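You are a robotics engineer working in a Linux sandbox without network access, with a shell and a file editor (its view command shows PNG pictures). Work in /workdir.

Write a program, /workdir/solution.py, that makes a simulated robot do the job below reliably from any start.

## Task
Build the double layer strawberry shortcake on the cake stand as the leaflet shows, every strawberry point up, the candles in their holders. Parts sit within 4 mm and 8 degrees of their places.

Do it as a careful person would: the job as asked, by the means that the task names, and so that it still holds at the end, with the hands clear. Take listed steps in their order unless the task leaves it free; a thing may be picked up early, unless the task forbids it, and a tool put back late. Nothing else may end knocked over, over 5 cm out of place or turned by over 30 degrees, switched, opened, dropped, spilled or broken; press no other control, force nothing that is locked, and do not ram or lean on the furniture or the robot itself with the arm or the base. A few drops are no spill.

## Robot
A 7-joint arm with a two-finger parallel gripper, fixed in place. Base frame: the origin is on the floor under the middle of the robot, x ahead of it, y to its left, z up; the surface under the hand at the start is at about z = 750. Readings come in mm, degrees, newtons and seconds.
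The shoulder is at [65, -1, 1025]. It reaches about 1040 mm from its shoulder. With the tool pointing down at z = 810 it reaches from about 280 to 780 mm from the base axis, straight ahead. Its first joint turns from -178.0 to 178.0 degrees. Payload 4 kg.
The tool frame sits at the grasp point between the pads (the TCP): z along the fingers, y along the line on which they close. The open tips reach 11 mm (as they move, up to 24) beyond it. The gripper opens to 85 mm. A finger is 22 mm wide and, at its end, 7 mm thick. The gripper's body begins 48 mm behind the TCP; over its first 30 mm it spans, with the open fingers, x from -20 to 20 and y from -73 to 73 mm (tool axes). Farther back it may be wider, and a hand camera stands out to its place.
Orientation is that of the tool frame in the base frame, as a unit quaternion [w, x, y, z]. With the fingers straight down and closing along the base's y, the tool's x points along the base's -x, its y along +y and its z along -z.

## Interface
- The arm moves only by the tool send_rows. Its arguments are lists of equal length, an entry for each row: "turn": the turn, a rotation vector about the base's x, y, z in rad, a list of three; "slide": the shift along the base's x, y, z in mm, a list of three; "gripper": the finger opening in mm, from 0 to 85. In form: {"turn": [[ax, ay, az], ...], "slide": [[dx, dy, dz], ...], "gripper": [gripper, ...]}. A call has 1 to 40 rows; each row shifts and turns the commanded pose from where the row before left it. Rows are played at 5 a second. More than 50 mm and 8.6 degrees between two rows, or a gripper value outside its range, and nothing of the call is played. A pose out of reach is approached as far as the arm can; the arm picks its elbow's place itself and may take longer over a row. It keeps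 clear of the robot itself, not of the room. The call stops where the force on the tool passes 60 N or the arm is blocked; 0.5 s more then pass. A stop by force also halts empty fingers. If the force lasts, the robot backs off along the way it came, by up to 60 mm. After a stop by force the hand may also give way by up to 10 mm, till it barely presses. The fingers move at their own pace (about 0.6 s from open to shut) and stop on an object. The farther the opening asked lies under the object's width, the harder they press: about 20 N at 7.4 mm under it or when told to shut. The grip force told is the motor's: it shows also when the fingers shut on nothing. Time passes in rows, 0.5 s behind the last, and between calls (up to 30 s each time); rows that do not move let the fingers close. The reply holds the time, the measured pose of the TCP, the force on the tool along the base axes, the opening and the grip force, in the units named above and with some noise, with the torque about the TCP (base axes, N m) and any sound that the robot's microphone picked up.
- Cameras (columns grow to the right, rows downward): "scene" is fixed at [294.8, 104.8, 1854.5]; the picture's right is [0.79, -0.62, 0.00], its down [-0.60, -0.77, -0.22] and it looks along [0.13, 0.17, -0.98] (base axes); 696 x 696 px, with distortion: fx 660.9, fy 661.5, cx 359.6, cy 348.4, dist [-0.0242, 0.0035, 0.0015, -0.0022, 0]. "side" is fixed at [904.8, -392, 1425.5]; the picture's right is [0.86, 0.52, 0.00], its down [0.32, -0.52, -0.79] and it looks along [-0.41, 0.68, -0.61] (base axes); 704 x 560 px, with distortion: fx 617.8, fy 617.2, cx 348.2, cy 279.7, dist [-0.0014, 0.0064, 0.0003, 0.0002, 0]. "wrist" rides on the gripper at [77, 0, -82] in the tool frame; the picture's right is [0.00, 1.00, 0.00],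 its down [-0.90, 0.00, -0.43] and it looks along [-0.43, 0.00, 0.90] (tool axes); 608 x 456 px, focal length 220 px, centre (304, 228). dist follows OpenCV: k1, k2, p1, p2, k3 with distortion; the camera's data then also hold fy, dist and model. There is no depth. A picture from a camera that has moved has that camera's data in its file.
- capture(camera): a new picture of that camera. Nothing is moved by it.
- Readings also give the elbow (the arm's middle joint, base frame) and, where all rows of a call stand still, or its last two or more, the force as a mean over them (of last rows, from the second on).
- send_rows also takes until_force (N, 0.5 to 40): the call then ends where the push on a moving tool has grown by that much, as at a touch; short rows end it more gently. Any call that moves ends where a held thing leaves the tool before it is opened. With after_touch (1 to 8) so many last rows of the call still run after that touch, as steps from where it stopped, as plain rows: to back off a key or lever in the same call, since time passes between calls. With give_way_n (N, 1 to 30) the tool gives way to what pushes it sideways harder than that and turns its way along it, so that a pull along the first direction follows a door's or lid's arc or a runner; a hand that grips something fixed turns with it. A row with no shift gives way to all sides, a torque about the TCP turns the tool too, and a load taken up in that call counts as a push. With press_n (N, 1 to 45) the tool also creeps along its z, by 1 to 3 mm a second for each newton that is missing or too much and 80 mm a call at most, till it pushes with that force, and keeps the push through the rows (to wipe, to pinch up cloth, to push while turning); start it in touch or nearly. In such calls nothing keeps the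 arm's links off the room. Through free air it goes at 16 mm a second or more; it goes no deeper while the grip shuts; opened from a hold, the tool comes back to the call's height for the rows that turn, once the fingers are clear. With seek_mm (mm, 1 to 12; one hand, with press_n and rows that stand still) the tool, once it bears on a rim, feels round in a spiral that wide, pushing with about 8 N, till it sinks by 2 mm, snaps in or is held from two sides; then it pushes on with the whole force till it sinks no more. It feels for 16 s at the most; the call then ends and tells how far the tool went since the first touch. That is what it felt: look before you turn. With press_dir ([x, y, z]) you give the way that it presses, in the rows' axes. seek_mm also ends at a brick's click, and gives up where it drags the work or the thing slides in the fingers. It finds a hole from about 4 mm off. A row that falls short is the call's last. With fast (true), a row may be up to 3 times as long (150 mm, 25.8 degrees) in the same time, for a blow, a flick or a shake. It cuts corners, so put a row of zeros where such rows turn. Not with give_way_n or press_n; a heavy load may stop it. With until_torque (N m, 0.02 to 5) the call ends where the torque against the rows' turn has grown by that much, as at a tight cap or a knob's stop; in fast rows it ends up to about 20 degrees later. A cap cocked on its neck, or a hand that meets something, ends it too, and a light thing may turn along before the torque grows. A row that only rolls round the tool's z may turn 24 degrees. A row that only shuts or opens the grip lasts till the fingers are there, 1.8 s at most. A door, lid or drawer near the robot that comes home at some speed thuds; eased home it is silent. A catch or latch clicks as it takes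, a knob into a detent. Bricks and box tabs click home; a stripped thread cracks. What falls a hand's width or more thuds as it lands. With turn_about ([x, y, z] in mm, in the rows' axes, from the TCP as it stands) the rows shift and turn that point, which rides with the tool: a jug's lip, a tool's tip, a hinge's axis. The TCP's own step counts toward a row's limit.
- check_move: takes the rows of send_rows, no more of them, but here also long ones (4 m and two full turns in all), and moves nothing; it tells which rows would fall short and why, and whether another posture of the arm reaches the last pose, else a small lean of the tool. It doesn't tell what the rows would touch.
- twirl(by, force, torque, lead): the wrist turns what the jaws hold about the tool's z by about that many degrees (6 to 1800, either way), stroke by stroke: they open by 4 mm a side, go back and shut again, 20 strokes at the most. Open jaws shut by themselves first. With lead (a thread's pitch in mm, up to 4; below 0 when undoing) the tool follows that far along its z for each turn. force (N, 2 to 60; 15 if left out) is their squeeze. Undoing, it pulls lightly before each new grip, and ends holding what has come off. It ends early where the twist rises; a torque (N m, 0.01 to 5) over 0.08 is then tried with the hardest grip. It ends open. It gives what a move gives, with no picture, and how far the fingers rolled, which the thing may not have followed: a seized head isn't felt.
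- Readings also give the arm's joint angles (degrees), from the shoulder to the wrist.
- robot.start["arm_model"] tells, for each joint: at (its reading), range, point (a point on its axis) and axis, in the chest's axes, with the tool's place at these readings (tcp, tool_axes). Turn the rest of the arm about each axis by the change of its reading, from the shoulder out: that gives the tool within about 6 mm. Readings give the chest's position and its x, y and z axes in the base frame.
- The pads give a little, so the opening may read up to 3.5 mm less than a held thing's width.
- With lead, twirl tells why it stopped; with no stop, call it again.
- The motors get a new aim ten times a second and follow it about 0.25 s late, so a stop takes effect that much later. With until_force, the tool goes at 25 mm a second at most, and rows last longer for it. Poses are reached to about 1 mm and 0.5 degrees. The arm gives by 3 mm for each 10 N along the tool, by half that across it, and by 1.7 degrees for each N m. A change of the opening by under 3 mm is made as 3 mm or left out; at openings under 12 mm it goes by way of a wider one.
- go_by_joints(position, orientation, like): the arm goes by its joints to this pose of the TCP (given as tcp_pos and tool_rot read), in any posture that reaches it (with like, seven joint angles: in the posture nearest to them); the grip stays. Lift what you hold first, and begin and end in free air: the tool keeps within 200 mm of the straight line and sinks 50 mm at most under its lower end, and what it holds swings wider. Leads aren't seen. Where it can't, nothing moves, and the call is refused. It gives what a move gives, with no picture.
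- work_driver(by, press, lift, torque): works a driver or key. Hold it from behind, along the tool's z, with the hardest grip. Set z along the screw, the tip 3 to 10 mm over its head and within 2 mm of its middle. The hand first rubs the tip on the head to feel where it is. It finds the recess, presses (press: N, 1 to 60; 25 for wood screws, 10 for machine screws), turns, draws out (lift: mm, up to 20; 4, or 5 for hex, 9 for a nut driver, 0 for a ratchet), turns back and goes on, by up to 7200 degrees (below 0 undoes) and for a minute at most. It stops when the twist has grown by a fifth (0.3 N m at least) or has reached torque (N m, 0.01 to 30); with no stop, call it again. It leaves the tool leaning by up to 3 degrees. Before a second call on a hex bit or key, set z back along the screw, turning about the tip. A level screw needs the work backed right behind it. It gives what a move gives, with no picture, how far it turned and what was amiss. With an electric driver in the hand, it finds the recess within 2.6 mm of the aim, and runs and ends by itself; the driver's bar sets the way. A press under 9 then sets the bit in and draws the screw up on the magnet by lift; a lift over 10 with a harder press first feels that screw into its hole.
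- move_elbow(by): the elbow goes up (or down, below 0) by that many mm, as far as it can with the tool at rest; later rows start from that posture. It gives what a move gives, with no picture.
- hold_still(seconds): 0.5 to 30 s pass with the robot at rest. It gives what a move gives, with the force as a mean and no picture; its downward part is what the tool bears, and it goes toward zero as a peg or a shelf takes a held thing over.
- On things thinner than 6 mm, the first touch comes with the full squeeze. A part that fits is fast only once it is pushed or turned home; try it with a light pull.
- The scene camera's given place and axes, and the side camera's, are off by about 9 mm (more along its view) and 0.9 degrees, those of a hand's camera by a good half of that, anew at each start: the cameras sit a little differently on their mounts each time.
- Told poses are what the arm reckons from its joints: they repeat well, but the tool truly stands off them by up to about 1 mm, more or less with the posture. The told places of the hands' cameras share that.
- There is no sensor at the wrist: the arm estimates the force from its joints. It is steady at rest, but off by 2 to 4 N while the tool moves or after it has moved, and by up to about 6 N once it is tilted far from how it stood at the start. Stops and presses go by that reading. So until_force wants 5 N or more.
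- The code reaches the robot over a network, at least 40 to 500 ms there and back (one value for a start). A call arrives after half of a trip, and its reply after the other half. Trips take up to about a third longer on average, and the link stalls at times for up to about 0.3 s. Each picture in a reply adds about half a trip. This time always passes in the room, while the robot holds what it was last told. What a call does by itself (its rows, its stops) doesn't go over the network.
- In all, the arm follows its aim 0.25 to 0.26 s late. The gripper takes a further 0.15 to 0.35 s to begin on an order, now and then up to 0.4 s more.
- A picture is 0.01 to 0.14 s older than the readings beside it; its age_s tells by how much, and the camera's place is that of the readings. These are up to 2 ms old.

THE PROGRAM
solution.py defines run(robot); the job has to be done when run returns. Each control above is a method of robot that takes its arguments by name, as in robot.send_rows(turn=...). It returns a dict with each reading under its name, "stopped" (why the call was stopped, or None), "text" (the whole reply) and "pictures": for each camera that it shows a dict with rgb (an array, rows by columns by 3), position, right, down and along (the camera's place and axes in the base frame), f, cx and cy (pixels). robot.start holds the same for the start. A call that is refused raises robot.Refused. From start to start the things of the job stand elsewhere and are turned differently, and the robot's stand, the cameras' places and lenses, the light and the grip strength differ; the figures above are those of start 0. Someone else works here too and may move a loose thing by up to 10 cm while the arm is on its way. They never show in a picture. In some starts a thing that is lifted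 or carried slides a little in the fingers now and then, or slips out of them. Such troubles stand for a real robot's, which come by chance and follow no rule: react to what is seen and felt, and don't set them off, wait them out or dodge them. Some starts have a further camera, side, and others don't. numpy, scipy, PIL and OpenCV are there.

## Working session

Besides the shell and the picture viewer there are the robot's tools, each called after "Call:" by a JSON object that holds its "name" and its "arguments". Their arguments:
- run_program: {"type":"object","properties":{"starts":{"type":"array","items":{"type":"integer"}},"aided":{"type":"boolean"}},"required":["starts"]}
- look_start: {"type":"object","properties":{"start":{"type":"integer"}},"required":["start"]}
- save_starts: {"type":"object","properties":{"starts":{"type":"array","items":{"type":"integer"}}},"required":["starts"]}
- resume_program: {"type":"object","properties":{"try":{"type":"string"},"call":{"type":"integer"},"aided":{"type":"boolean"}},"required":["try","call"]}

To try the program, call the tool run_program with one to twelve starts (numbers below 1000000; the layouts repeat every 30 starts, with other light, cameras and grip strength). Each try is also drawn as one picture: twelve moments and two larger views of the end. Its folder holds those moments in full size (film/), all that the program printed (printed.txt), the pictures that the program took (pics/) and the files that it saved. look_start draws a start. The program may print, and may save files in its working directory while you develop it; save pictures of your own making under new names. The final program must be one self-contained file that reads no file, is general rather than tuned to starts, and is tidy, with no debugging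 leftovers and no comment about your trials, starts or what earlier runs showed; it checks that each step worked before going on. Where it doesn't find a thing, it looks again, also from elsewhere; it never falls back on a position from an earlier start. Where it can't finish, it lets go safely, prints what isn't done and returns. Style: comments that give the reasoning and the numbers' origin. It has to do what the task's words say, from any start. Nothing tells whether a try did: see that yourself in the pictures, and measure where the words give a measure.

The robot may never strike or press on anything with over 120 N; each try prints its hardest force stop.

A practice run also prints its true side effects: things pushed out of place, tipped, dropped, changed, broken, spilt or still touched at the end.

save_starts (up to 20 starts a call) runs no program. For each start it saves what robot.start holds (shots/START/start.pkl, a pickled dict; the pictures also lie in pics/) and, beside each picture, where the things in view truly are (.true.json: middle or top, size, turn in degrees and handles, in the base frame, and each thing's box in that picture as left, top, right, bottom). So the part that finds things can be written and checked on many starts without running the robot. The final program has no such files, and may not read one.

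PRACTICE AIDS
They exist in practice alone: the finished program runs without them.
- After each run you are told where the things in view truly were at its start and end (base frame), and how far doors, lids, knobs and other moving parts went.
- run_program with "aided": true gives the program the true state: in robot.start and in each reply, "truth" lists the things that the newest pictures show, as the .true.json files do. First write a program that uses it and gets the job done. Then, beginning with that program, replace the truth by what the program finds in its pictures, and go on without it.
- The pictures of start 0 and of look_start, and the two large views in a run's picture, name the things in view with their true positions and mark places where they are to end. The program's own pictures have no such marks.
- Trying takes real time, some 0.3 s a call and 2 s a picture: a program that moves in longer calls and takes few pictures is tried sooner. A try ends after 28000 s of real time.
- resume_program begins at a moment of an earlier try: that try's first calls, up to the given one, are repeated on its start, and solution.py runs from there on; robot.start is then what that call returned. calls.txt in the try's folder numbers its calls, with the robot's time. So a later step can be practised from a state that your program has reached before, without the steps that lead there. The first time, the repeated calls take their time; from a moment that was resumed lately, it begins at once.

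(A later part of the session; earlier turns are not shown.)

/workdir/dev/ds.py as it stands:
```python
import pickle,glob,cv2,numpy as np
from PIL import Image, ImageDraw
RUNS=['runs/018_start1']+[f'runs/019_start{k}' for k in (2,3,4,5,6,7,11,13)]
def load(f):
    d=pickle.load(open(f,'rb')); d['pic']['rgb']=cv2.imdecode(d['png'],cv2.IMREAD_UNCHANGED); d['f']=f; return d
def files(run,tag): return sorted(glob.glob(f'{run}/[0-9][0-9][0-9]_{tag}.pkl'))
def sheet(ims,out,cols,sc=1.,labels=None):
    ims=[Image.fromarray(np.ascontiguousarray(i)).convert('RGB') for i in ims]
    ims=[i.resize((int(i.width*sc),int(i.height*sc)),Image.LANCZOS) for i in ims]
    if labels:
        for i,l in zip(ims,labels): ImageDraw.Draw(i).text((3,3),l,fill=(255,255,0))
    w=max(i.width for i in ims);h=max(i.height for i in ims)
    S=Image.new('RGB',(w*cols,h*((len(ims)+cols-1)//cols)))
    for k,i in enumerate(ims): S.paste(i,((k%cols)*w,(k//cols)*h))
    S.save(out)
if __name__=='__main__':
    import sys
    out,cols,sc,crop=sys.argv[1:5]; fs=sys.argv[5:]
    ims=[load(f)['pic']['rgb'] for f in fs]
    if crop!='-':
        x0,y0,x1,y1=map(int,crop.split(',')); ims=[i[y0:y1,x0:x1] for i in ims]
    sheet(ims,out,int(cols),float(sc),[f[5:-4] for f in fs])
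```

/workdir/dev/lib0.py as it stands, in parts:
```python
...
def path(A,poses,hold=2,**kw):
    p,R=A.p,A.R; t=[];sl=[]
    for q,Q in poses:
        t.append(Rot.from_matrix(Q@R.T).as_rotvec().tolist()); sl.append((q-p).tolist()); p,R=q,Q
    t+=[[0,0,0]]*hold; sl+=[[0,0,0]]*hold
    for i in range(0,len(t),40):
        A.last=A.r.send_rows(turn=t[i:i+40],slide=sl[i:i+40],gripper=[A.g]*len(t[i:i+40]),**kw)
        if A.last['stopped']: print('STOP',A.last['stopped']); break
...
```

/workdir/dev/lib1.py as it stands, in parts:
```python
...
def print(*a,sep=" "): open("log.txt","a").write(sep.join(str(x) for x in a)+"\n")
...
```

Call:
{"name": "run_program", "arguments": {"starts": [30,40,43,125,183,186,189,191,193,196,198,199], "aided": true}}

```text
start 30: the program ran to its end; ended at 813 s after 453 calls; force stops 0; side effects: none; picture: runs/079_start30/film.png
truly, at the start (base frame, mm): cake stand middle [547.0, 365.0, 777.0], turned -45.0 degrees; bottom sponge layer middle [363.0, 584.0, 825.0], turned -35.0 degrees; top sponge layer middle [767.0, 181.0, 816.0], turned -35.0 degrees; hulled strawberry middle [298.0, 349.0, 777.0], turned -45.0 degrees; hulled strawberry middle [319.0, 421.0, 777.0], turned 2.0 degrees; hulled strawberry middle [244.0, 397.0, 777.0], turned 49.0 degrees; hulled strawberry middle [268.0, 471.0, 777.0], turned 96.0 degrees; hulled strawberry middle [197.0, 451.0, 777.0], turned 143.0 degrees; hulled strawberry middle [212.0, 518.0, 777.0], turned -170.0 degrees; hulled strawberry middle [148.0, 504.0, 777.0], turned -123.0 degrees; hulled strawberry middle [530.0, 114.0, 777.0], turned -76.0 degrees; hulled strawberry middle [600.0, 133.0, 777.0], turned -29.0 degrees; hulled strawberry middle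 [585.0, 67.0, 777.0], turned 18.0 degrees; hulled strawberry middle [650.0, 81.0, 777.0], turned 65.0 degrees; hulled strawberry middle [633.0, 14.0, 777.0], turned 112.0 degrees; hulled strawberry middle [705.0, 34.0, 777.0], turned 159.0 degrees
truly, at the end (base frame, mm): cake stand middle [547.0, 365.0, 777.0], turned -45.0 degrees; bottom sponge layer middle [548.0, 365.0, 821.0], turned -45.0 degrees; top sponge layer middle [549.0, 365.0, 883.0], turned -45.0 degrees; hulled strawberry middle [548.0, 289.0, 840.0], turned -67.0 degrees; hulled strawberry middle [494.0, 311.0, 840.0], turned -19.0 degrees; hulled strawberry middle [472.0, 366.0, 840.0], turned 28.0 degrees; hulled strawberry middle [493.0, 418.0, 840.0], turned 65.0 degrees; hulled strawberry middle [548.0, 441.0, 840.0], turned 115.0 degrees; hulled strawberry middle [601.0, 418.0, 840.0], turned 157.0 degrees; hulled strawberry middle [623.0, 365.0, 840.0], turned -166.0 degrees; hulled strawberry middle [601.0, 311.0, 840.0], turned -61.0 degrees; hulled strawberry middle [497.0, 415.0, 911.0], turned 0.0 degrees; hulled strawberry middle [618.0, 384.0, 911.0], turned 44.0 degrees; hulled strawberry middle [531.0, 295.0, 911.0], turned 88.0 degrees; hulled strawberry middle [567.0, 434.0, 911.0], turned 150.0 degrees; hulled strawberry middle [479.0, 346.0, 911.0], turned -168.0 degrees
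The cake is built.

start 40: the program ran to its end; ended at 898 s after 425 calls; force stops 0; side effects: none; picture: runs/079_start40/film.png
truly, at the start (base frame, mm): cake stand middle [556.0, 353.0, 777.0], turned -45.0 degrees; bottom sponge layer middle [372.0, 572.0, 825.0], turned -35.0 degrees; top sponge layer middle [775.0, 170.0, 816.0], turned -35.0 degrees; hulled strawberry middle [306.0, 337.0, 777.0], turned -45.0 degrees; hulled strawberry middle [327.0, 409.0, 777.0], turned 2.0 degrees; hulled strawberry middle [252.0, 385.0, 777.0], turned 49.0 degrees; hulled strawberry middle [276.0, 459.0, 777.0], turned 96.0 degrees; hulled strawberry middle [205.0, 439.0, 777.0], turned 143.0 degrees; hulled strawberry middle [221.0, 506.0, 777.0], turned -170.0 degrees; hulled strawberry middle [156.0, 492.0, 777.0], turned -123.0 degrees; hulled strawberry middle [539.0, 103.0, 777.0], turned -76.0 degrees; hulled strawberry middle [609.0, 122.0, 777.0], turned -29.0 degrees; hulled strawberry middle [594.0, 56.0, 777.0], turned 18.0 degrees; hulled strawberry middle [659.0, 70.0, 777.0], turned 65.0 degrees; hulled strawberry middle [643.0, 3.0, 777.0], turned 112.0 degrees; hulled strawberry middle [714.0, 23.0, 777.0], turned 159.0 degrees
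truly, at the end (base frame, mm): cake stand middle [556.0, 353.0, 777.0], turned -45.0 degrees; bottom sponge layer middle [555.0, 354.0, 821.0], turned -45.0 degrees; top sponge layer middle [555.0, 353.0, 883.0], turned -45.0 degrees; hulled strawberry middle [557.0, 278.0, 840.0], turned -67.0 degrees; hulled strawberry middle [502.0, 300.0, 840.0], turned -19.0 degrees; hulled strawberry middle [480.0, 354.0, 840.0], turned 28.0 degrees; hulled strawberry middle [502.0, 407.0, 840.0], turned 76.0 degrees; hulled strawberry middle [555.0, 429.0, 840.0], turned 115.0 degrees; hulled strawberry middle [610.0, 408.0, 840.0], turned 157.0 degrees; hulled strawberry middle [631.0, 354.0, 840.0], turned -165.0 degrees; hulled strawberry middle [609.0, 300.0, 840.0], turned -60.0 degrees; hulled strawberry middle [505.0, 404.0, 911.0], turned 0.0 degrees; hulled strawberry middle [625.0, 371.0, 911.0], turned 43.0 degrees; hulled strawberry middle [538.0, 284.0, 911.0], turned 102.0 degrees; hulled strawberry middle [574.0, 423.0, 911.0], turned 149.0 degrees; hulled strawberry middle [487.0, 335.0, 911.0], turned -170.0 degrees
The cake is built.

start 43: the program ran to its end; ended at 888 s after 431 calls; force stops 0; side effects: none; picture: runs/079_start43/film.png
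truly, at the start (base frame, mm): cake stand middle [547.0, 365.0, 777.0], turned -45.0 degrees; bottom sponge layer middle [363.0, 584.0, 825.0], turned -35.0 degrees; top sponge layer middle [767.0, 181.0, 816.0], turned -35.0 degrees; hulled strawberry middle [298.0, 349.0, 777.0], turned -45.0 degrees; hulled strawberry middle [319.0, 421.0, 777.0], turned 2.0 degrees; hulled strawberry middle [244.0, 397.0, 777.0], turned 49.0 degrees; hulled strawberry middle [268.0, 471.0, 777.0], turned 96.0 degrees; hulled strawberry middle [197.0, 451.0, 777.0], turned 143.0 degrees; hulled strawberry middle [212.0, 518.0, 777.0], turned -170.0 degrees; hulled strawberry middle [148.0, 504.0, 777.0], turned -123.0 degrees; hulled strawberry middle [530.0, 114.0, 777.0], turned -76.0 degrees; hulled strawberry middle [600.0, 133.0, 777.0], turned -29.0 degrees; hulled strawberry middle [585.0, 67.0, 777.0], turned 18.0 degrees; hulled strawberry middle [650.0, 81.0, 777.0], turned 65.0 degrees; hulled strawberry middle [633.0, 14.0, 777.0], turned 112.0 degrees; hulled strawberry middle [705.0, 34.0, 777.0], turned 159.0 degrees
truly, at the end (base frame, mm): cake stand middle [547.0, 365.0, 777.0], turned -45.0 degrees; bottom sponge layer middle [547.0, 365.0, 821.0], turned -45.0 degrees; top sponge layer middle [547.0, 364.0, 883.0], turned -45.0 degrees; hulled strawberry middle [547.0, 289.0, 840.0], turned -67.0 degrees; hulled strawberry middle [493.0, 311.0, 840.0], turned -19.0 degrees; hulled strawberry middle [471.0, 364.0, 840.0], turned 29.0 degrees; hulled strawberry middle [494.0, 419.0, 840.0], turned 76.0 degrees; hulled strawberry middle [547.0, 441.0, 840.0], turned 115.0 degrees; hulled strawberry middle [601.0, 418.0, 840.0], turned 157.0 degrees;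 hulled strawberry middle [623.0, 366.0, 840.0], turned -167.0 degrees; hulled strawberry middle [601.0, 312.0, 840.0], turned -61.0 degrees; hulled strawberry middle [497.0, 415.0, 911.0], turned 1.0 degrees; hulled strawberry middle [616.0, 381.0, 911.0], turned 43.0 degrees; hulled strawberry middle [530.0, 297.0, 911.0], turned 89.0 degrees; hulled strawberry middle [565.0, 433.0, 911.0], turned 149.0 degrees; hulled strawberry middle [479.0, 348.0, 911.0], turned -168.0 degrees
The cake is built.

start 125: the program ran to its end; ended at 882 s after 432 calls; force stops 0; side effects: none; picture: runs/079_start125/film.png
truly, at the start (base frame, mm): cake stand middle [539.0, 379.0, 777.0], turned -45.0 degrees; bottom sponge layer middle [355.0, 598.0, 825.0], turned -35.0 degrees; top sponge layer middle [758.0, 195.0, 816.0], turned -35.0 degrees; hulled strawberry middle [289.0, 363.0, 777.0], turned -45.0 degrees; hulled strawberry middle [311.0, 435.0, 777.0], turned 2.0 degrees; hulled strawberry middle [236.0, 411.0, 777.0], turned 49.0 degrees; hulled strawberry middle [259.0, 485.0, 777.0], turned 96.0 degrees; hulled strawberry middle [188.0, 465.0, 777.0], turned 143.0 degrees; hulled strawberry middle [204.0, 532.0, 777.0], turned -170.0 degrees; hulled strawberry middle [139.0, 518.0, 777.0], turned -123.0 degrees; hulled strawberry middle [521.0, 128.0, 777.0], turned -76.0 degrees; hulled strawberry middle [591.0, 147.0, 777.0], turned -29.0 degrees; hulled strawberry middle [576.0, 81.0, 777.0], turned 18.0 degrees; hulled strawberry middle [641.0, 95.0, 777.0], turned 65.0 degrees; hulled strawberry middle [625.0, 28.0, 777.0], turned 112.0 degrees; hulled strawberry middle [696.0, 48.0, 777.0], turned 159.0 degrees
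truly, at the end (base frame, mm): cake stand middle [539.0, 379.0, 777.0], turned -45.0 degrees; bottom sponge layer middle [538.0, 379.0, 821.0], turned -45.0 degrees; top sponge layer middle [538.0, 379.0, 883.0], turned -45.0 degrees; hulled strawberry middle [539.0, 303.0, 840.0], turned -67.0 degrees; hulled strawberry middle [484.0, 325.0, 840.0], turned -19.0 degrees; hulled strawberry middle [463.0, 379.0, 840.0], turned 27.0 degrees; hulled strawberry middle [484.0, 433.0, 840.0], turned 76.0 degrees; hulled strawberry middle [539.0, 455.0, 840.0], turned 115.0 degrees; hulled strawberry middle [592.0, 432.0, 840.0], turned 157.0 degrees; hulled strawberry middle [614.0, 379.0, 840.0], turned -165.0 degrees; hulled strawberry middle [592.0, 326.0, 840.0], turned -60.0 degrees; hulled strawberry middle [488.0, 429.0, 911.0], turned -1.0 degrees; hulled strawberry middle [607.0, 398.0, 911.0], turned 43.0 degrees; hulled strawberry middle [520.0, 309.0, 911.0], turned 88.0 degrees; hulled strawberry middle [557.0, 448.0, 911.0], turned 149.0 degrees; hulled strawberry middle [469.0, 360.0, 911.0], turned -168.0 degrees
The cake is built.

start 183: the program ran to its end; ended at 776 s after 440 calls; force stops 0; side effects: none; picture: runs/079_start183/film.png
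truly, at the start (base frame, mm): cake stand middle [547.0, 365.0, 777.0], turned -45.0 degrees; bottom sponge layer middle [363.0, 584.0, 825.0], turned -35.0 degrees; top sponge layer middle [767.0, 181.0, 816.0], turned -35.0 degrees; hulled strawberry middle [298.0, 349.0, 777.0], turned -45.0 degrees; hulled strawberry middle [319.0, 421.0, 777.0], turned 2.0 degrees; hulled strawberry middle [244.0, 397.0, 777.0], turned 49.0 degrees; hulled strawberry middle [268.0, 471.0, 777.0], turned 96.0 degrees; hulled strawberry middle [197.0, 451.0, 777.0], turned 143.0 degrees; hulled strawberry middle [212.0, 518.0, 777.0], turned -170.0 degrees; hulled strawberry middle [148.0, 504.0, 777.0], turned -123.0 degrees; hulled strawberry middle [530.0, 114.0, 777.0], turned -76.0 degrees; hulled strawberry middle [600.0, 133.0, 777.0], turned -29.0 degrees; hulled strawberry middle [585.0, 67.0, 777.0], turned 18.0 degrees; hulled strawberry middle [650.0, 81.0, 777.0], turned 65.0 degrees; hulled strawberry middle [633.0, 14.0, 777.0], turned 112.0 degrees; hulled strawberry middle [705.0, 34.0, 777.0], turned 159.0 degrees
truly, at the end (base frame, mm): cake stand middle [547.0, 365.0, 777.0], turned -45.0 degrees; bottom sponge layer middle [547.0, 365.0, 821.0], turned -45.0 degrees; top sponge layer middle [547.0, 365.0, 883.0], turned -45.0 degrees; hulled strawberry middle [547.0, 290.0, 840.0], turned -68.0 degrees; hulled strawberry middle [493.0, 311.0, 840.0], turned -35.0 degrees; hulled strawberry middle [472.0, 364.0, 840.0], turned 28.0 degrees; hulled strawberry middle [493.0, 419.0, 840.0], turned 76.0 degrees; hulled strawberry middle [547.0, 441.0, 840.0], turned 114.0 degrees; hulled strawberry middle [600.0, 419.0, 840.0], turned 157.0 degrees;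 hulled strawberry middle [623.0, 365.0, 840.0], turned -166.0 degrees; hulled strawberry middle [601.0, 312.0, 840.0], turned -60.0 degrees; hulled strawberry middle [497.0, 416.0, 911.0], turned -1.0 degrees; hulled strawberry middle [617.0, 383.0, 911.0], turned 43.0 degrees; hulled strawberry middle [530.0, 296.0, 911.0], turned 90.0 degrees; hulled strawberry middle [566.0, 435.0, 911.0], turned 148.0 degrees; hulled strawberry middle [479.0, 347.0, 911.0], turned -168.0 degrees
The cake is built.

start 186: the program ran to its end; ended at 733 s after 419 calls; force stops 0; side effects: none; picture: runs/079_start186/film.png
truly, at the start (base frame, mm): cake stand middle [547.0, 365.0, 777.0], turned -45.0 degrees; bottom sponge layer middle [363.0, 584.0, 825.0], turned -35.0 degrees; top sponge layer middle [767.0, 181.0, 816.0], turned -35.0 degrees; hulled strawberry middle [298.0, 349.0, 777.0], turned -45.0 degrees; hulled strawberry middle [319.0, 421.0, 777.0], turned 2.0 degrees; hulled strawberry middle [244.0, 397.0, 777.0], turned 49.0 degrees; hulled strawberry middle [268.0, 471.0, 777.0], turned 96.0 degrees; hulled strawberry middle [197.0, 451.0, 777.0], turned 143.0 degrees; hulled strawberry middle [212.0, 518.0, 777.0], turned -170.0 degrees; hulled strawberry middle [148.0, 504.0, 777.0], turned -123.0 degrees; hulled strawberry middle [530.0, 114.0, 777.0], turned -76.0 degrees; hulled strawberry middle [600.0, 133.0, 777.0], turned -29.0 degrees; hulled strawberry middle [585.0, 67.0, 777.0], turned 18.0 degrees; hulled strawberry middle [650.0, 81.0, 777.0], turned 65.0 degrees; hulled strawberry middle [633.0, 14.0, 777.0], turned 112.0 degrees; hulled strawberry middle [705.0, 34.0, 777.0], turned 159.0 degrees
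truly, at the end (base frame, mm): cake stand middle [547.0, 365.0, 777.0], turned -45.0 degrees; bottom sponge layer middle [547.0, 365.0, 821.0], turned -45.0 degrees; top sponge layer middle [547.0, 365.0, 883.0], turned -45.0 degrees; hulled strawberry middle [546.0, 290.0, 840.0], turned -68.0 degrees; hulled strawberry middle [494.0, 311.0, 840.0], turned -19.0 degrees; hulled strawberry middle [471.0, 365.0, 840.0], turned 28.0 degrees; hulled strawberry middle [492.0, 420.0, 840.0], turned 76.0 degrees; hulled strawberry middle [547.0, 440.0, 840.0], turned 115.0 degrees; hulled strawberry middle [602.0, 418.0, 840.0], turned 156.0 degrees; hulled strawberry middle [623.0, 365.0, 840.0], turned -166.0 degrees; hulled strawberry middle [600.0, 311.0, 840.0], turned -60.0 degrees; hulled strawberry middle [496.0, 415.0, 911.0], turned -1.0 degrees; hulled strawberry middle [616.0, 383.0, 911.0], turned 43.0 degrees; hulled strawberry middle [530.0, 296.0, 911.0], turned 89.0 degrees; hulled strawberry middle [565.0, 434.0, 911.0], turned 151.0 degrees; hulled strawberry middle [479.0, 346.0, 911.0], turned -172.0 degrees
The cake is built.

start 189: the program ran to its end; ended at 785 s after 427 calls; force stops 0; side effects: none; picture: runs/079_start189/film.png
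truly, at the start (base frame, mm): cake stand middle [534.0, 375.0, 777.0], turned -45.0 degrees; bottom sponge layer middle [350.0, 594.0, 825.0], turned -35.0 degrees; top sponge layer middle [754.0, 192.0, 816.0], turned -35.0 degrees; hulled strawberry middle [285.0, 359.0, 777.0], turned -45.0 degrees; hulled strawberry middle [306.0, 431.0, 777.0], turned 2.0 degrees; hulled strawberry middle [231.0, 407.0, 777.0], turned 49.0 degrees; hulled strawberry middle [254.0, 481.0, 777.0], turned 96.0 degrees; hulled strawberry middle [183.0, 461.0, 777.0], turned 143.0 degrees; hulled strawberry middle [199.0, 528.0, 777.0], turned -170.0 degrees; hulled strawberry middle [135.0, 514.0, 777.0], turned -123.0 degrees; hulled strawberry middle [517.0, 125.0, 777.0], turned -76.0 degrees; hulled strawberry middle [587.0, 144.0, 777.0], turned -29.0 degrees; hulled strawberry middle [572.0, 78.0, 777.0], turned 18.0 degrees; hulled strawberry middle [637.0, 92.0, 777.0], turned 65.0 degrees; hulled strawberry middle [620.0, 24.0, 777.0], turned 112.0 degrees; hulled strawberry middle [692.0, 45.0, 777.0], turned 159.0 degrees
truly, at the end (base frame, mm): cake stand middle [534.0, 375.0, 777.0], turned -45.0 degrees; bottom sponge layer middle [534.0, 376.0, 821.0], turned -45.0 degrees; top sponge layer middle [534.0, 376.0, 883.0], turned -45.0 degrees; hulled strawberry middle [534.0, 300.0, 840.0], turned -67.0 degrees; hulled strawberry middle [480.0, 322.0, 840.0], turned -19.0 degrees; hulled strawberry middle [458.0, 376.0, 840.0], turned 28.0 degrees; hulled strawberry middle [480.0, 429.0, 840.0], turned 76.0 degrees; hulled strawberry middle [534.0, 452.0, 840.0], turned 114.0 degrees; hulled strawberry middle [588.0, 429.0, 840.0], turned 157.0 degrees;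 hulled strawberry middle [610.0, 376.0, 840.0], turned -166.0 degrees; hulled strawberry middle [587.0, 322.0, 840.0], turned -60.0 degrees; hulled strawberry middle [484.0, 426.0, 911.0], turned -1.0 degrees; hulled strawberry middle [604.0, 395.0, 911.0], turned 43.0 degrees; hulled strawberry middle [516.0, 306.0, 911.0], turned 88.0 degrees; hulled strawberry middle [553.0, 446.0, 911.0], turned 150.0 degrees; hulled strawberry middle [465.0, 357.0, 911.0], turned -167.0 degrees
The cake is built.

start 191: the program ran to its end; ended at 743 s after 407 calls; force stops 0; side effects: none; picture: runs/079_start191/film.png
truly, at the start (base frame, mm): cake stand middle [547.0, 365.0, 777.0], turned -45.0 degrees; bottom sponge layer middle [363.0, 584.0, 825.0], turned -35.0 degrees; top sponge layer middle [767.0, 181.0, 816.0], turned -35.0 degrees; hulled strawberry middle [298.0, 349.0, 777.0], turned -45.0 degrees; hulled strawberry middle [319.0, 421.0, 777.0], turned 2.0 degrees; hulled strawberry middle [244.0, 397.0, 777.0], turned 49.0 degrees; hulled strawberry middle [268.0, 471.0, 777.0], turned 96.0 degrees; hulled strawberry middle [197.0, 451.0, 777.0], turned 143.0 degrees; hulled strawberry middle [212.0, 518.0, 777.0], turned -170.0 degrees; hulled strawberry middle [148.0, 504.0, 777.0], turned -123.0 degrees; hulled strawberry middle [530.0, 114.0, 777.0], turned -76.0 degrees; hulled strawberry middle [600.0, 133.0, 777.0], turned -29.0 degrees; hulled strawberry middle [585.0, 67.0, 777.0], turned 18.0 degrees; hulled strawberry middle [650.0, 81.0, 777.0], turned 65.0 degrees; hulled strawberry middle [633.0, 14.0, 777.0], turned 112.0 degrees; hulled strawberry middle [705.0, 34.0, 777.0], turned 159.0 degrees
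truly, at the end (base frame, mm): cake stand middle [547.0, 365.0, 777.0], turned -45.0 degrees; bottom sponge layer middle [547.0, 365.0, 821.0], turned -45.0 degrees; top sponge layer middle [547.0, 364.0, 883.0], turned -45.0 degrees; hulled strawberry middle [548.0, 289.0, 840.0], turned -67.0 degrees; hulled strawberry middle [494.0, 312.0, 840.0], turned -19.0 degrees; hulled strawberry middle [471.0, 366.0, 840.0], turned 29.0 degrees; hulled strawberry middle [493.0, 419.0, 840.0], turned 77.0 degrees; hulled strawberry middle [548.0, 441.0, 840.0], turned 115.0 degrees; hulled strawberry middle [601.0, 419.0, 840.0], turned 157.0 degrees; hulled strawberry middle [623.0, 365.0, 840.0], turned -166.0 degrees; hulled strawberry middle [601.0, 311.0, 840.0], turned -64.0 degrees; hulled strawberry middle [496.0, 415.0, 911.0], turned -1.0 degrees; hulled strawberry middle [616.0, 383.0, 911.0], turned 44.0 degrees; hulled strawberry middle [529.0, 295.0, 911.0], turned 88.0 degrees; hulled strawberry middle [566.0, 434.0, 911.0], turned 149.0 degrees; hulled strawberry middle [478.0, 347.0, 911.0], turned -168.0 degrees
The cake is built.

start 193: the program ran to its end; ended at 890 s after 411 calls; force stops 0; side effects: none; picture: runs/079_start193/film.png
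truly, at the start (base frame, mm): cake stand middle [547.0, 365.0, 777.0], turned -45.0 degrees; bottom sponge layer middle [363.0, 584.0, 825.0], turned -35.0 degrees; top sponge layer middle [767.0, 181.0, 816.0], turned -35.0 degrees; hulled strawberry middle [298.0, 349.0, 777.0], turned -45.0 degrees; hulled strawberry middle [319.0, 421.0, 777.0], turned 2.0 degrees; hulled strawberry middle [244.0, 397.0, 777.0], turned 49.0 degrees; hulled strawberry middle [268.0, 471.0, 777.0], turned 96.0 degrees; hulled strawberry middle [196.0, 451.0, 777.0], turned 143.0 degrees; hulled strawberry middle [212.0, 518.0, 777.0], turned -170.0 degrees; hulled strawberry middle [148.0, 504.0, 777.0], turned -123.0 degrees; hulled strawberry middle [530.0, 114.0, 777.0], turned -76.0 degrees; hulled strawberry middle [600.0, 133.0, 777.0], turned -29.0 degrees; hulled strawberry middle [585.0, 67.0, 777.0], turned 18.0 degrees; hulled strawberry middle [650.0, 81.0, 777.0], turned 65.0 degrees; hulled strawberry middle [633.0, 14.0, 777.0], turned 112.0 degrees; hulled strawberry middle [705.0, 34.0, 777.0], turned 159.0 degrees
truly, at the end (base frame, mm): cake stand middle [547.0, 365.0, 777.0], turned -45.0 degrees; bottom sponge layer middle [547.0, 364.0, 821.0], turned -45.0 degrees; top sponge layer middle [547.0, 363.0, 883.0], turned -45.0 degrees; hulled strawberry middle [548.0, 289.0, 840.0], turned -67.0 degrees; hulled strawberry middle [494.0, 311.0, 840.0], turned -19.0 degrees; hulled strawberry middle [471.0, 364.0, 840.0], turned 28.0 degrees; hulled strawberry middle [494.0, 418.0, 840.0], turned 75.0 degrees; hulled strawberry middle [548.0, 439.0, 840.0], turned 115.0 degrees; hulled strawberry middle [602.0, 417.0, 840.0], turned 157.0 degrees;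 hulled strawberry middle [622.0, 364.0, 840.0], turned -165.0 degrees; hulled strawberry middle [600.0, 309.0, 840.0], turned -61.0 degrees; hulled strawberry middle [496.0, 415.0, 911.0], turned -1.0 degrees; hulled strawberry middle [616.0, 381.0, 911.0], turned 43.0 degrees; hulled strawberry middle [530.0, 295.0, 911.0], turned 91.0 degrees; hulled strawberry middle [565.0, 432.0, 911.0], turned 150.0 degrees; hulled strawberry middle [479.0, 346.0, 911.0], turned -170.0 degrees
The cake is built.

start 196: the program ran to its end; ended at 407 s after 213 calls; force stops 0; side effects: none; picture: runs/079_start196/film.png
truly, at the start (base frame, mm): cake stand middle [547.0, 365.0, 777.0], turned -45.0 degrees; bottom sponge layer middle [363.0, 584.0, 825.0], turned -35.0 degrees; top sponge layer middle [767.0, 181.0, 816.0], turned -35.0 degrees; hulled strawberry middle [298.0, 349.0, 777.0], turned -45.0 degrees; hulled strawberry middle [319.0, 421.0, 777.0], turned 2.0 degrees; hulled strawberry middle [244.0, 397.0, 777.0], turned 49.0 degrees; hulled strawberry middle [268.0, 471.0, 777.0], turned 96.0 degrees; hulled strawberry middle [197.0, 451.0, 777.0], turned 143.0 degrees; hulled strawberry middle [212.0, 518.0, 777.0], turned -170.0 degrees; hulled strawberry middle [148.0, 504.0, 777.0], turned -123.0 degrees; hulled strawberry middle [530.0, 114.0, 777.0], turned -76.0 degrees; hulled strawberry middle [600.0, 133.0, 777.0], turned -29.0 degrees; hulled strawberry middle [585.0, 67.0, 777.0], turned 18.0 degrees; hulled strawberry middle [650.0, 81.0, 777.0], turned 65.0 degrees; hulled strawberry middle [633.0, 14.0, 777.0], turned 112.0 degrees; hulled strawberry middle [705.0, 34.0, 777.0], turned 159.0 degrees
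truly, at the end (base frame, mm): cake stand middle [547.0, 365.0, 777.0], turned -45.0 degrees; bottom sponge layer middle [548.0, 365.0, 821.0], turned -45.0 degrees; top sponge layer middle [767.0, 181.0, 816.0], turned -35.0 degrees; hulled strawberry middle [548.0, 289.0, 840.0], turned -67.0 degrees; hulled strawberry middle [494.0, 312.0, 840.0], turned -18.0 degrees; hulled strawberry middle [472.0, 365.0, 840.0], turned 29.0 degrees; hulled strawberry middle [494.0, 419.0, 840.0], turned 76.0 degrees; hulled strawberry middle [548.0, 441.0, 840.0], turned 115.0 degrees; hulled strawberry middle [601.0, 419.0, 840.0], turned 157.0 degrees; hulled strawberry middle [623.0, 366.0, 840.0], turned -166.0 degrees; hulled strawberry middle [569.0, 242.0, 777.0], turned -76.0 degrees; hulled strawberry middle [600.0, 133.0, 777.0], turned -29.0 degrees; hulled strawberry middle [585.0, 67.0, 777.0], turned 18.0 degrees; hulled strawberry middle [650.0, 81.0, 777.0], turned 65.0 degrees; hulled strawberry middle [633.0, 14.0, 777.0], turned 112.0 degrees; hulled strawberry middle [705.0, 34.0, 777.0], turned 159.0 degrees
Stopped, as a fallen berry lies where the fingers have no room. Not done: the eight lower berries, the top layer, the six upper berries, the candles, the last check

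start 198: the program ran to its end; ended at 878 s after 416 calls; force stops 0; side effects: none; picture: runs/079_start198/film.png
truly, at the start (base frame, mm): cake stand middle [547.0, 365.0, 777.0], turned -45.0 degrees; bottom sponge layer middle [363.0, 584.0, 825.0], turned -35.0 degrees; top sponge layer middle [767.0, 181.0, 816.0], turned -35.0 degrees; hulled strawberry middle [298.0, 349.0, 777.0], turned -45.0 degrees; hulled strawberry middle [319.0, 421.0, 777.0], turned 2.0 degrees; hulled strawberry middle [244.0, 397.0, 777.0], turned 49.0 degrees; hulled strawberry middle [268.0, 471.0, 777.0], turned 96.0 degrees; hulled strawberry middle [197.0, 451.0, 777.0], turned 143.0 degrees; hulled strawberry middle [212.0, 518.0, 777.0], turned -170.0 degrees; hulled strawberry middle [148.0, 504.0, 777.0], turned -123.0 degrees; hulled strawberry middle [530.0, 114.0, 777.0], turned -76.0 degrees; hulled strawberry middle [600.0, 133.0, 777.0], turned -29.0 degrees; hulled strawberry middle [585.0, 67.0, 777.0], turned 18.0 degrees; hulled strawberry middle [650.0, 81.0, 777.0], turned 65.0 degrees; hulled strawberry middle [633.0, 14.0, 777.0], turned 112.0 degrees; hulled strawberry middle [705.0, 34.0, 777.0], turned 159.0 degrees
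truly, at the end (base frame, mm): cake stand middle [547.0, 365.0, 777.0], turned -45.0 degrees; bottom sponge layer middle [547.0, 365.0, 821.0], turned -45.0 degrees; top sponge layer middle [547.0, 364.0, 883.0], turned -45.0 degrees; hulled strawberry middle [547.0, 289.0, 840.0], turned -67.0 degrees; hulled strawberry middle [494.0, 312.0, 840.0], turned -18.0 degrees; hulled strawberry middle [472.0, 365.0, 840.0], turned 28.0 degrees; hulled strawberry middle [494.0, 419.0, 840.0], turned 76.0 degrees; hulled strawberry middle [548.0, 441.0, 840.0], turned 115.0 degrees; hulled strawberry middle [602.0, 418.0, 840.0], turned 157.0 degrees; hulled strawberry middle [623.0, 365.0, 840.0], turned -166.0 degrees; hulled strawberry middle [601.0, 312.0, 840.0], turned -60.0 degrees; hulled strawberry middle [497.0, 415.0, 911.0], turned -1.0 degrees; hulled strawberry middle [616.0, 383.0, 911.0], turned 43.0 degrees; hulled strawberry middle [529.0, 295.0, 911.0], turned 87.0 degrees; hulled strawberry middle [567.0, 433.0, 911.0], turned 150.0 degrees; hulled strawberry middle [478.0, 345.0, 911.0], turned -168.0 degrees
The cake is built.

start 199: the program ran to its end; ended at 769 s after 408 calls; force stops 0; side effects: none; picture: runs/079_start199/film.png
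truly, at the start (base frame, mm): cake stand middle [547.0, 365.0, 777.0], turned -45.0 degrees; bottom sponge layer middle [363.0, 584.0, 825.0], turned -35.0 degrees; top sponge layer middle [767.0, 181.0, 816.0], turned -35.0 degrees; hulled strawberry middle [298.0, 349.0, 777.0], turned -45.0 degrees; hulled strawberry middle [319.0, 421.0, 777.0], turned 2.0 degrees; hulled strawberry middle [244.0, 397.0, 777.0], turned 49.0 degrees; hulled strawberry middle [268.0, 471.0, 777.0], turned 96.0 degrees; hulled strawberry middle [197.0, 451.0, 777.0], turned 143.0 degrees; hulled strawberry middle [212.0, 518.0, 777.0], turned -170.0 degrees; hulled strawberry middle [148.0, 504.0, 777.0], turned -123.0 degrees; hulled strawberry middle [530.0, 114.0, 777.0], turned -76.0 degrees; hulled strawberry middle [600.0, 133.0, 777.0], turned -29.0 degrees; hulled strawberry middle [585.0, 67.0, 777.0], turned 18.0 degrees; hulled strawberry middle [650.0, 81.0, 777.0], turned 65.0 degrees; hulled strawberry middle [633.0, 14.0, 777.0], turned 112.0 degrees; hulled strawberry middle [705.0, 34.0, 777.0], turned 159.0 degrees
truly, at the end (base frame, mm): cake stand middle [547.0, 365.0, 777.0], turned -45.0 degrees; bottom sponge layer middle [548.0, 365.0, 821.0], turned -45.0 degrees; top sponge layer middle [547.0, 365.0, 883.0], turned -45.0 degrees; hulled strawberry middle [548.0, 289.0, 840.0], turned -67.0 degrees; hulled strawberry middle [494.0, 313.0, 840.0], turned -19.0 degrees; hulled strawberry middle [471.0, 366.0, 840.0], turned 28.0 degrees; hulled strawberry middle [494.0, 419.0, 840.0], turned 77.0 degrees; hulled strawberry middle [548.0, 442.0, 840.0], turned 115.0 degrees; hulled strawberry middle [601.0, 419.0, 840.0], turned 157.0 degrees;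 hulled strawberry middle [624.0, 365.0, 840.0], turned -166.0 degrees; hulled strawberry middle [600.0, 312.0, 840.0], turned -60.0 degrees; hulled strawberry middle [496.0, 416.0, 911.0], turned -1.0 degrees; hulled strawberry middle [617.0, 383.0, 911.0], turned 43.0 degrees; hulled strawberry middle [529.0, 296.0, 911.0], turned 89.0 degrees; hulled strawberry middle [566.0, 434.0, 911.0], turned 150.0 degrees; hulled strawberry middle [479.0, 347.0, 911.0], turned -169.0 degrees
The cake is built.
```

```bash
cd /workdir && tail -60 runs/079_start196/log.txt | cut -c1-220; python - <<'EOF'
import pickle,glob
last=None
for f in sorted(glob.glob('runs/079_start196/[0-9]*.pkl')):
    T=pickle.load(open(f,'rb'))['truth']
    b=[t for t in T if 'straw' in t['name'] and t['centre'][2]<800 and t['centre'][0]>480 and t['centre'][0]<580]
    cur=[(t['centre'],t['tilt']) for t in b]
    if cur and cur!=last: print(f,cur); last=cur
EOF
```

```text
  grip take_berry -1 -> 28.0/1.1 Fz -0.5
#30 c140 t288 place_berry [472.0, 365.0, 900.2] w28.0/1.0 F [-1.1, -0.3, -0.7]
    fit approach BOTTOM [548.9 364.2 824.2] moved [ 0.8 -1.   0. ] yaw -0.2 tilt 0.0 share 0.33 | vs truth [ 0.9 -0.8 -0.3] tilt 0 yaw -45.0
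    lead 7.4 off 1.3
    fit place_berry BERRY [471.9 364.9 869.3] moved [ 0.1  0.3 -0. ] yaw -19.9 tilt 0.6 share 0.73 | vs truth [ 0.1 -0.1  0.3] tilt 0
  grip place_berry 37.0 -> 36.8/0.1 Fz -0.7
#31 c148 t299 place_berry [472.2, 364.7, 901.2] w36.8/0.2 F [0.2, 0.6, -2.3]
    fit place_berry BERRY [472.  363.9 824.2] moved [ 0.1 -1.1  0. ] yaw 0.0 tilt 0.0 share 0.75 | vs truth [ 0.  -1.1 -0.8] tilt 0
  = error 1.07
> fill c148 t299
> place_berry c148 t299
#32 c150 t305 pick_berry [319.3, 420.1, 852.3] w40.0/0.0 F [0.6, 0.3, -0.1]
    fit pick_berry BERRY [319.6 420.7 762. ] moved [0.2 0.1 0. ] yaw 0.0 tilt 0.0 share 0.96 | vs truth [ 0.6 -0.3  0. ] tilt 0
  grip take_berry 27.2 -> 27.6/1.9 Fz -0.5
  grip take_berry -1 -> 27.6/1.7 Fz -0.6
#33 c159 t318 place_berry [494.5, 311.1, 900.9] w27.6/2.0 F [-1.1, 2.2, -0.3]
    fit approach BOTTOM [547.7 366.7 824.2] moved [-0.3 -1.6  0. ] yaw 0.2 tilt 0.0 share 0.35 | vs truth [-0.3  1.7 -0.3] tilt 0 yaw -45.0
    lead 5.9 off 1.5
    fit place_berry BERRY [494.3 311.3 870. ] moved [ 0.1  0.  -0. ] yaw -20.0 tilt 0.7 share 0.70 | vs truth [0.4 0.2 0. ] tilt 1
  grip place_berry 37.0 -> 37.6/0.0 Fz 1.0
#34 c167 t330 place_berry [494.8, 312.3, 900.2] w37.6/0.2 F [-0.8, -0.5, -1.2]
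    fit place_berry BERRY [494.  312.  824.2] moved [-0.3  0.7  0. ] yaw 0.0 tilt 0.0 share 0.80 | vs truth [-0.   0.  -0.8] tilt 0
  = error 0.8
> fill c167 t330
> place_berry c167 t330
#35 c169 t334 pick_berry [297.8, 347.3, 853.0] w40.4/0.1 F [0.9, -1.1, -1.1]
    fit pick_berry BERRY [298.  348.6 762. ] moved [-0.3  0.3  0. ] yaw 0.0 tilt 0.0 share 0.92 | vs truth [-0.  -0.4  0. ] tilt 0
  grip take_berry 27.3 -> 28.0/0.3 Fz 0.1
  grip take_berry -1 -> 28.0/0.7 Fz 0.3
  grip take_berry 33.4 -> 33.6/0.1 Fz -0.7
  grip take_berry 27.1 -> 27.6/1.8 Fz -0.8
  grip take_berry -1 -> 27.6/1.9 Fz -0.9
#36 c180 t350 place_berry [547.7, 289.6, 900.3] w27.6/1.6 F [-0.9, -0.4, -0.9]
    fit approach BOTTOM [546.4 366.4 824.2] moved [ 1.3 -1.8  0. ] yaw 0.0 tilt 0.0 share 0.37 | vs truth [-1.6  1.4 -0.3] tilt 0 yaw -45.0
    lead 6.3 off 2.0
    fit place_berry BERRY [547.6 289.3 869.2] moved [-0.2 -0.1 -0. ] yaw -21.3 tilt 0.7 share 0.68 | vs truth [ 0.5 -0.6  0.2] tilt 1
  grip place_berry 37.0 -> 37.2/0.0 Fz 0.3
#37 c188 t362 place_berry [547.9, 289.3, 900.8] w37.2/0.1 F [-0.2, 0.5, -1.8]
    fit place_berry BERRY [547.6 288.8 824.2] moved [-0.4 -0.2  0. ] yaw 0.0 tilt 0.0 share 0.67 | vs truth [-0.4 -0.2 -0.8] tilt 0
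  = error 0.5
> fill c188 t362
> place_berry c188 t362
#38 c190 t365 pick_berry [530.7, 114.2, 853.2] w40.4/0.0 F [0.1, 1.6, 0.2]
    fit pick_berry BERRY [530.6 114.1 762. ] moved [0.2 0.  0. ] yaw 0.0 tilt 0.0 share 0.91 | vs truth [0.6 0.1 0. ] tilt 0
  grip take_berry 27.3 -> 27.6/0.4 Fz 0.3
  grip take_berry -1 -> 27.6/0.8 Fz 0.1
#39 c199 t378 place_berry [602.1, 310.7, 901.1] w27.2/0.1 F [0.9, 0.2, 0.2]
  RAISE place_berry Dropped('what was held slipped out of the fingers')
> recover_berry c199 t378
#40 c200 t378 find_stray [602.1, 310.7, 901.1] w27.2/0.1 F [0.9, 0.2, 0.2]
#41 c202 t383 find_stray [423.1, 259.6, 1014.1] w85.2/0.0 F [1.3, -0.9, -0.9]
#42 c204 t386 find_stray [291.9, 446.0, 1013.7] w85.2/0.0 F [0.5, -1.3, -0.4]
#43 c206 t392 find_stray [621.3, 127.8, 1014.0] w85.2/0.0 F [-0.4, 1.0, -1.1]
> inspect c206 t392
#44 c208 t397 inspect [439.5, 304.4, 892.0] w60.0/0.1 F [0.7, -1.7, -0.3]
#45 c210 t400 inspect [564.8, 237.6, 892.8] w60.0/0.1 F [-0.9, 0.6, -0.3]
#46 c212 t403 inspect [525.7, 102.4, 846.7] w60.0/0.0 F [0.2, 1.3, 0.8]
  = inspect [568.4 242.  761.9] yaw 0.0 axis [ 5.5 -2.3 99.8] [([569.0, 242.0, 777.0], -76.0, 0)]
  RAISE recover_berry Trouble('a fallen berry lies where the fingers have no room')
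  RAISE fill Trouble('a fallen berry lies where the fingers have no room')
runs/079_start196/001_overview.pkl [([530.0, 114.0, 777.0], 0)]
runs/079_start196/039_place_berry.pkl [([569.0, 242.0, 777.0], 0)]
```

View /workdir/runs/079_start196/film.png

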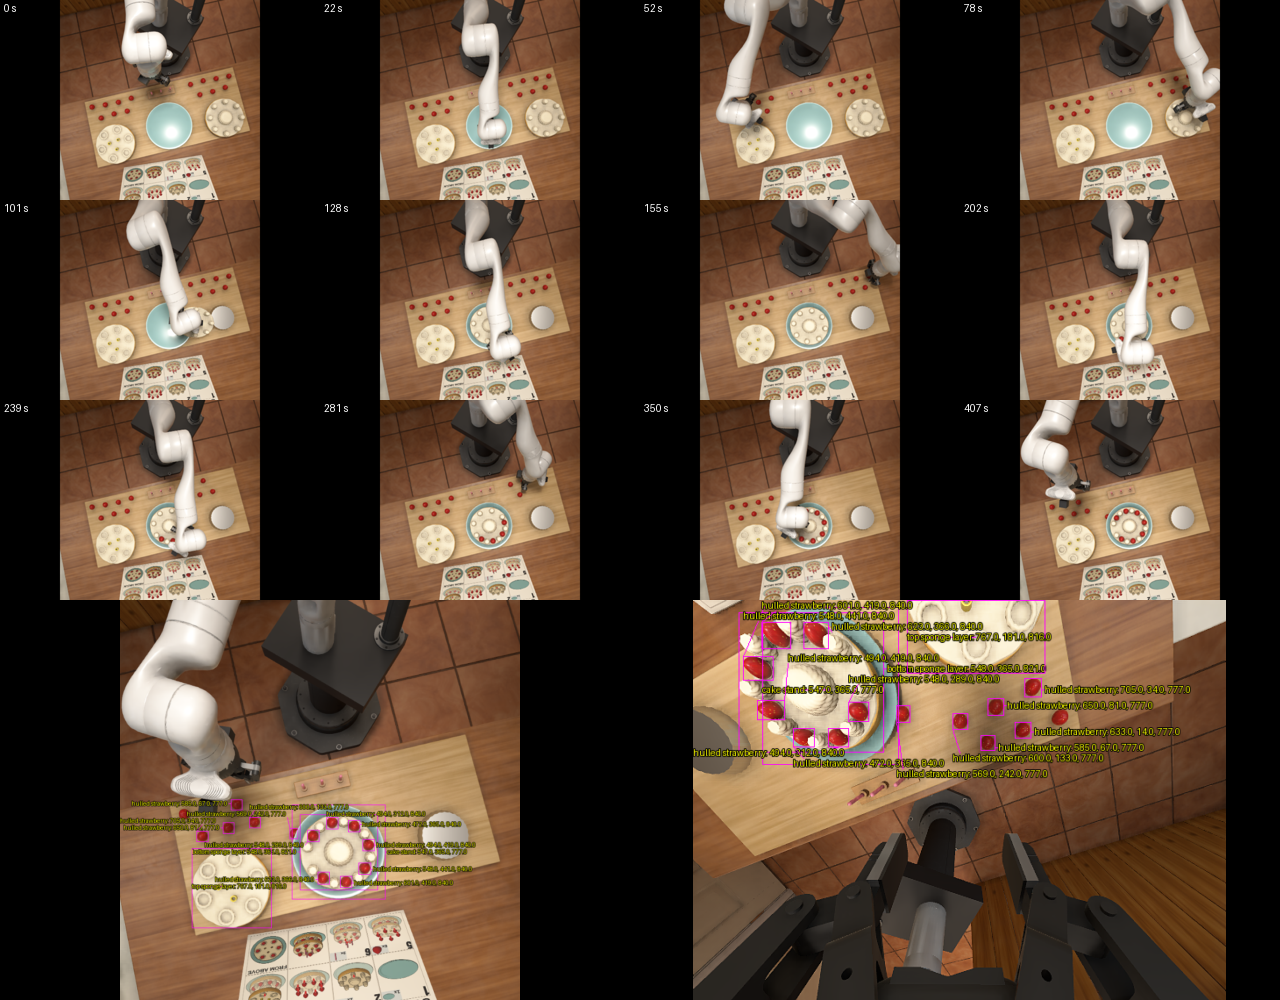

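```bash
cd /workdir && python - <<'EOF'
import sys; sys.path.insert(0,'dev')
from ds import *
import glob
ims=[]
for f,box in (('runs/079_start196/044_inspect.pkl',None),('runs/079_start196/045_inspect.pkl',None),('runs/079_start196/046_inspect.pkl',None)):
    d=load(f); t=[t for t in d['truth'] if 'straw' in t['name'] and abs(t['centre'][0]-569)<2][0]; b=t['box']; cx,cy=int((b[0]+b[2])/2),int((b[1]+b[3])/2)
    im=np.pad(d['pic']['rgb'],((80,80),(80,80),(0,0)))[cy:cy+160,cx:cx+160]; ims.append(im)
print([t for t in d['truth'] if 'stand' in t['name']], t)
s=np.array(Image.open('start0/pics/000_side.png').convert('RGB')); print(s.shape)
sheet(ims,'view/a.png',3,2.6)
EOF
grep -l "slipped" runs/0[4-7]*/log.txt | head -30; for f in $(grep -l "slipped\|not in the fingers" runs/0[4-7]*/log.txt); do echo $f $(grep -B3 "RAISE place_berry Dropped('what\|RAISE place_berry Dropped('the berry is not\|RAISE insert_candle Dropped" $f | grep -v fit | tr '\n' ' ' | cut -c1-260); done
```

```text
runs/054_start3/log.txt
runs/065_start36/log.txt
runs/066_start40/log.txt
runs/067_start75/log.txt
runs/075_start40/log.txt
runs/079_start196/log.txt
runs/054_start18/log.txt grip take_berry -1 -> 27.5/0.8 Fz -0.3 #16 c67 t193 place_berry [623.9, 365.8, 901.2] w27.5/0.6 F [0.2, -1.8, 0.2] RAISE place_berry Dropped('the berry is not in the fingers') -- grip take_berry -1 -> 27.5/1.1 Fz -1.1 #54 c294 t613 place_berry [597.3, 31
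runs/054_start3/log.txt grip take_berry -1 -> 26.9/0.7 Fz 0.5 #51 c268 t518 shows_held [596.9, 312.8, 951.0] w26.9/0.1 F [0.3, 0.1, -0.2] RAISE place_berry Dropped('what was held slipped out of the fingers')
runs/065_start36/log.txt grip take_berry -1 -> 27.5/0.5 Fz -1.3 #93 c504 t861 shows_held [524.1, 295.8, 950.3] w27.5/0.1 F [-0.9, -0.4, -1.9] RAISE place_berry Dropped('what was held slipped out of the fingers') -- #164 c809 t1318 shows_held [596.3, 313.7, 934.7] w25.5/0.1 F [-2.1
runs/066_start30/log.txt lead 11.0 off 0.8 RAISE place_berry Dropped('the berry is not in the fingers')
runs/066_start40/log.txt #43 c215 t496 shows_held [486.4, 323.7, 863.3] w27.2/0.1 F [2.0, -0.7, 2.2] RAISE place_berry Dropped('what was held slipped out of the fingers')
runs/067_start75/log.txt grip place_berry -1 -> 26.7/0.1 Fz 1.3 #51 c262 t510 shows_held [573.6, 83.7, 836.1] w26.7/0.1 F [0.1, -0.5, 1.3] RAISE place_berry Dropped('what was held slipped out of the fingers')
runs/073_start100/log.txt lead 10.2 off 0.4 RAISE place_berry Dropped('the berry is not in the fingers')
runs/073_start43/log.txt lead 10.2 off 0.4 RAISE place_berry Dropped('the berry is not in the fingers')
runs/075_start40/log.txt lead 6.0 off 0.7 #44 c215 t461 place_berry [555.3, 429.5, 864.4] w27.2/0.0 F [1.3, 0.7, 1.1] RAISE place_berry Dropped('what was held slipped out of the fingers')
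runs/079_start196/log.txt grip take_berry 27.3 -> 27.6/0.4 Fz 0.3 grip take_berry -1 -> 27.6/0.8 Fz 0.1 #39 c199 t378 place_berry [602.1, 310.7, 901.1] w27.2/0.1 F [0.9, 0.2, 0.2] RAISE place_berry Dropped('what was held slipped out of the fingers')Traceback (most recent call last):
  File "<stdin>", line 6, in <module>
KeyError: 'box'
```

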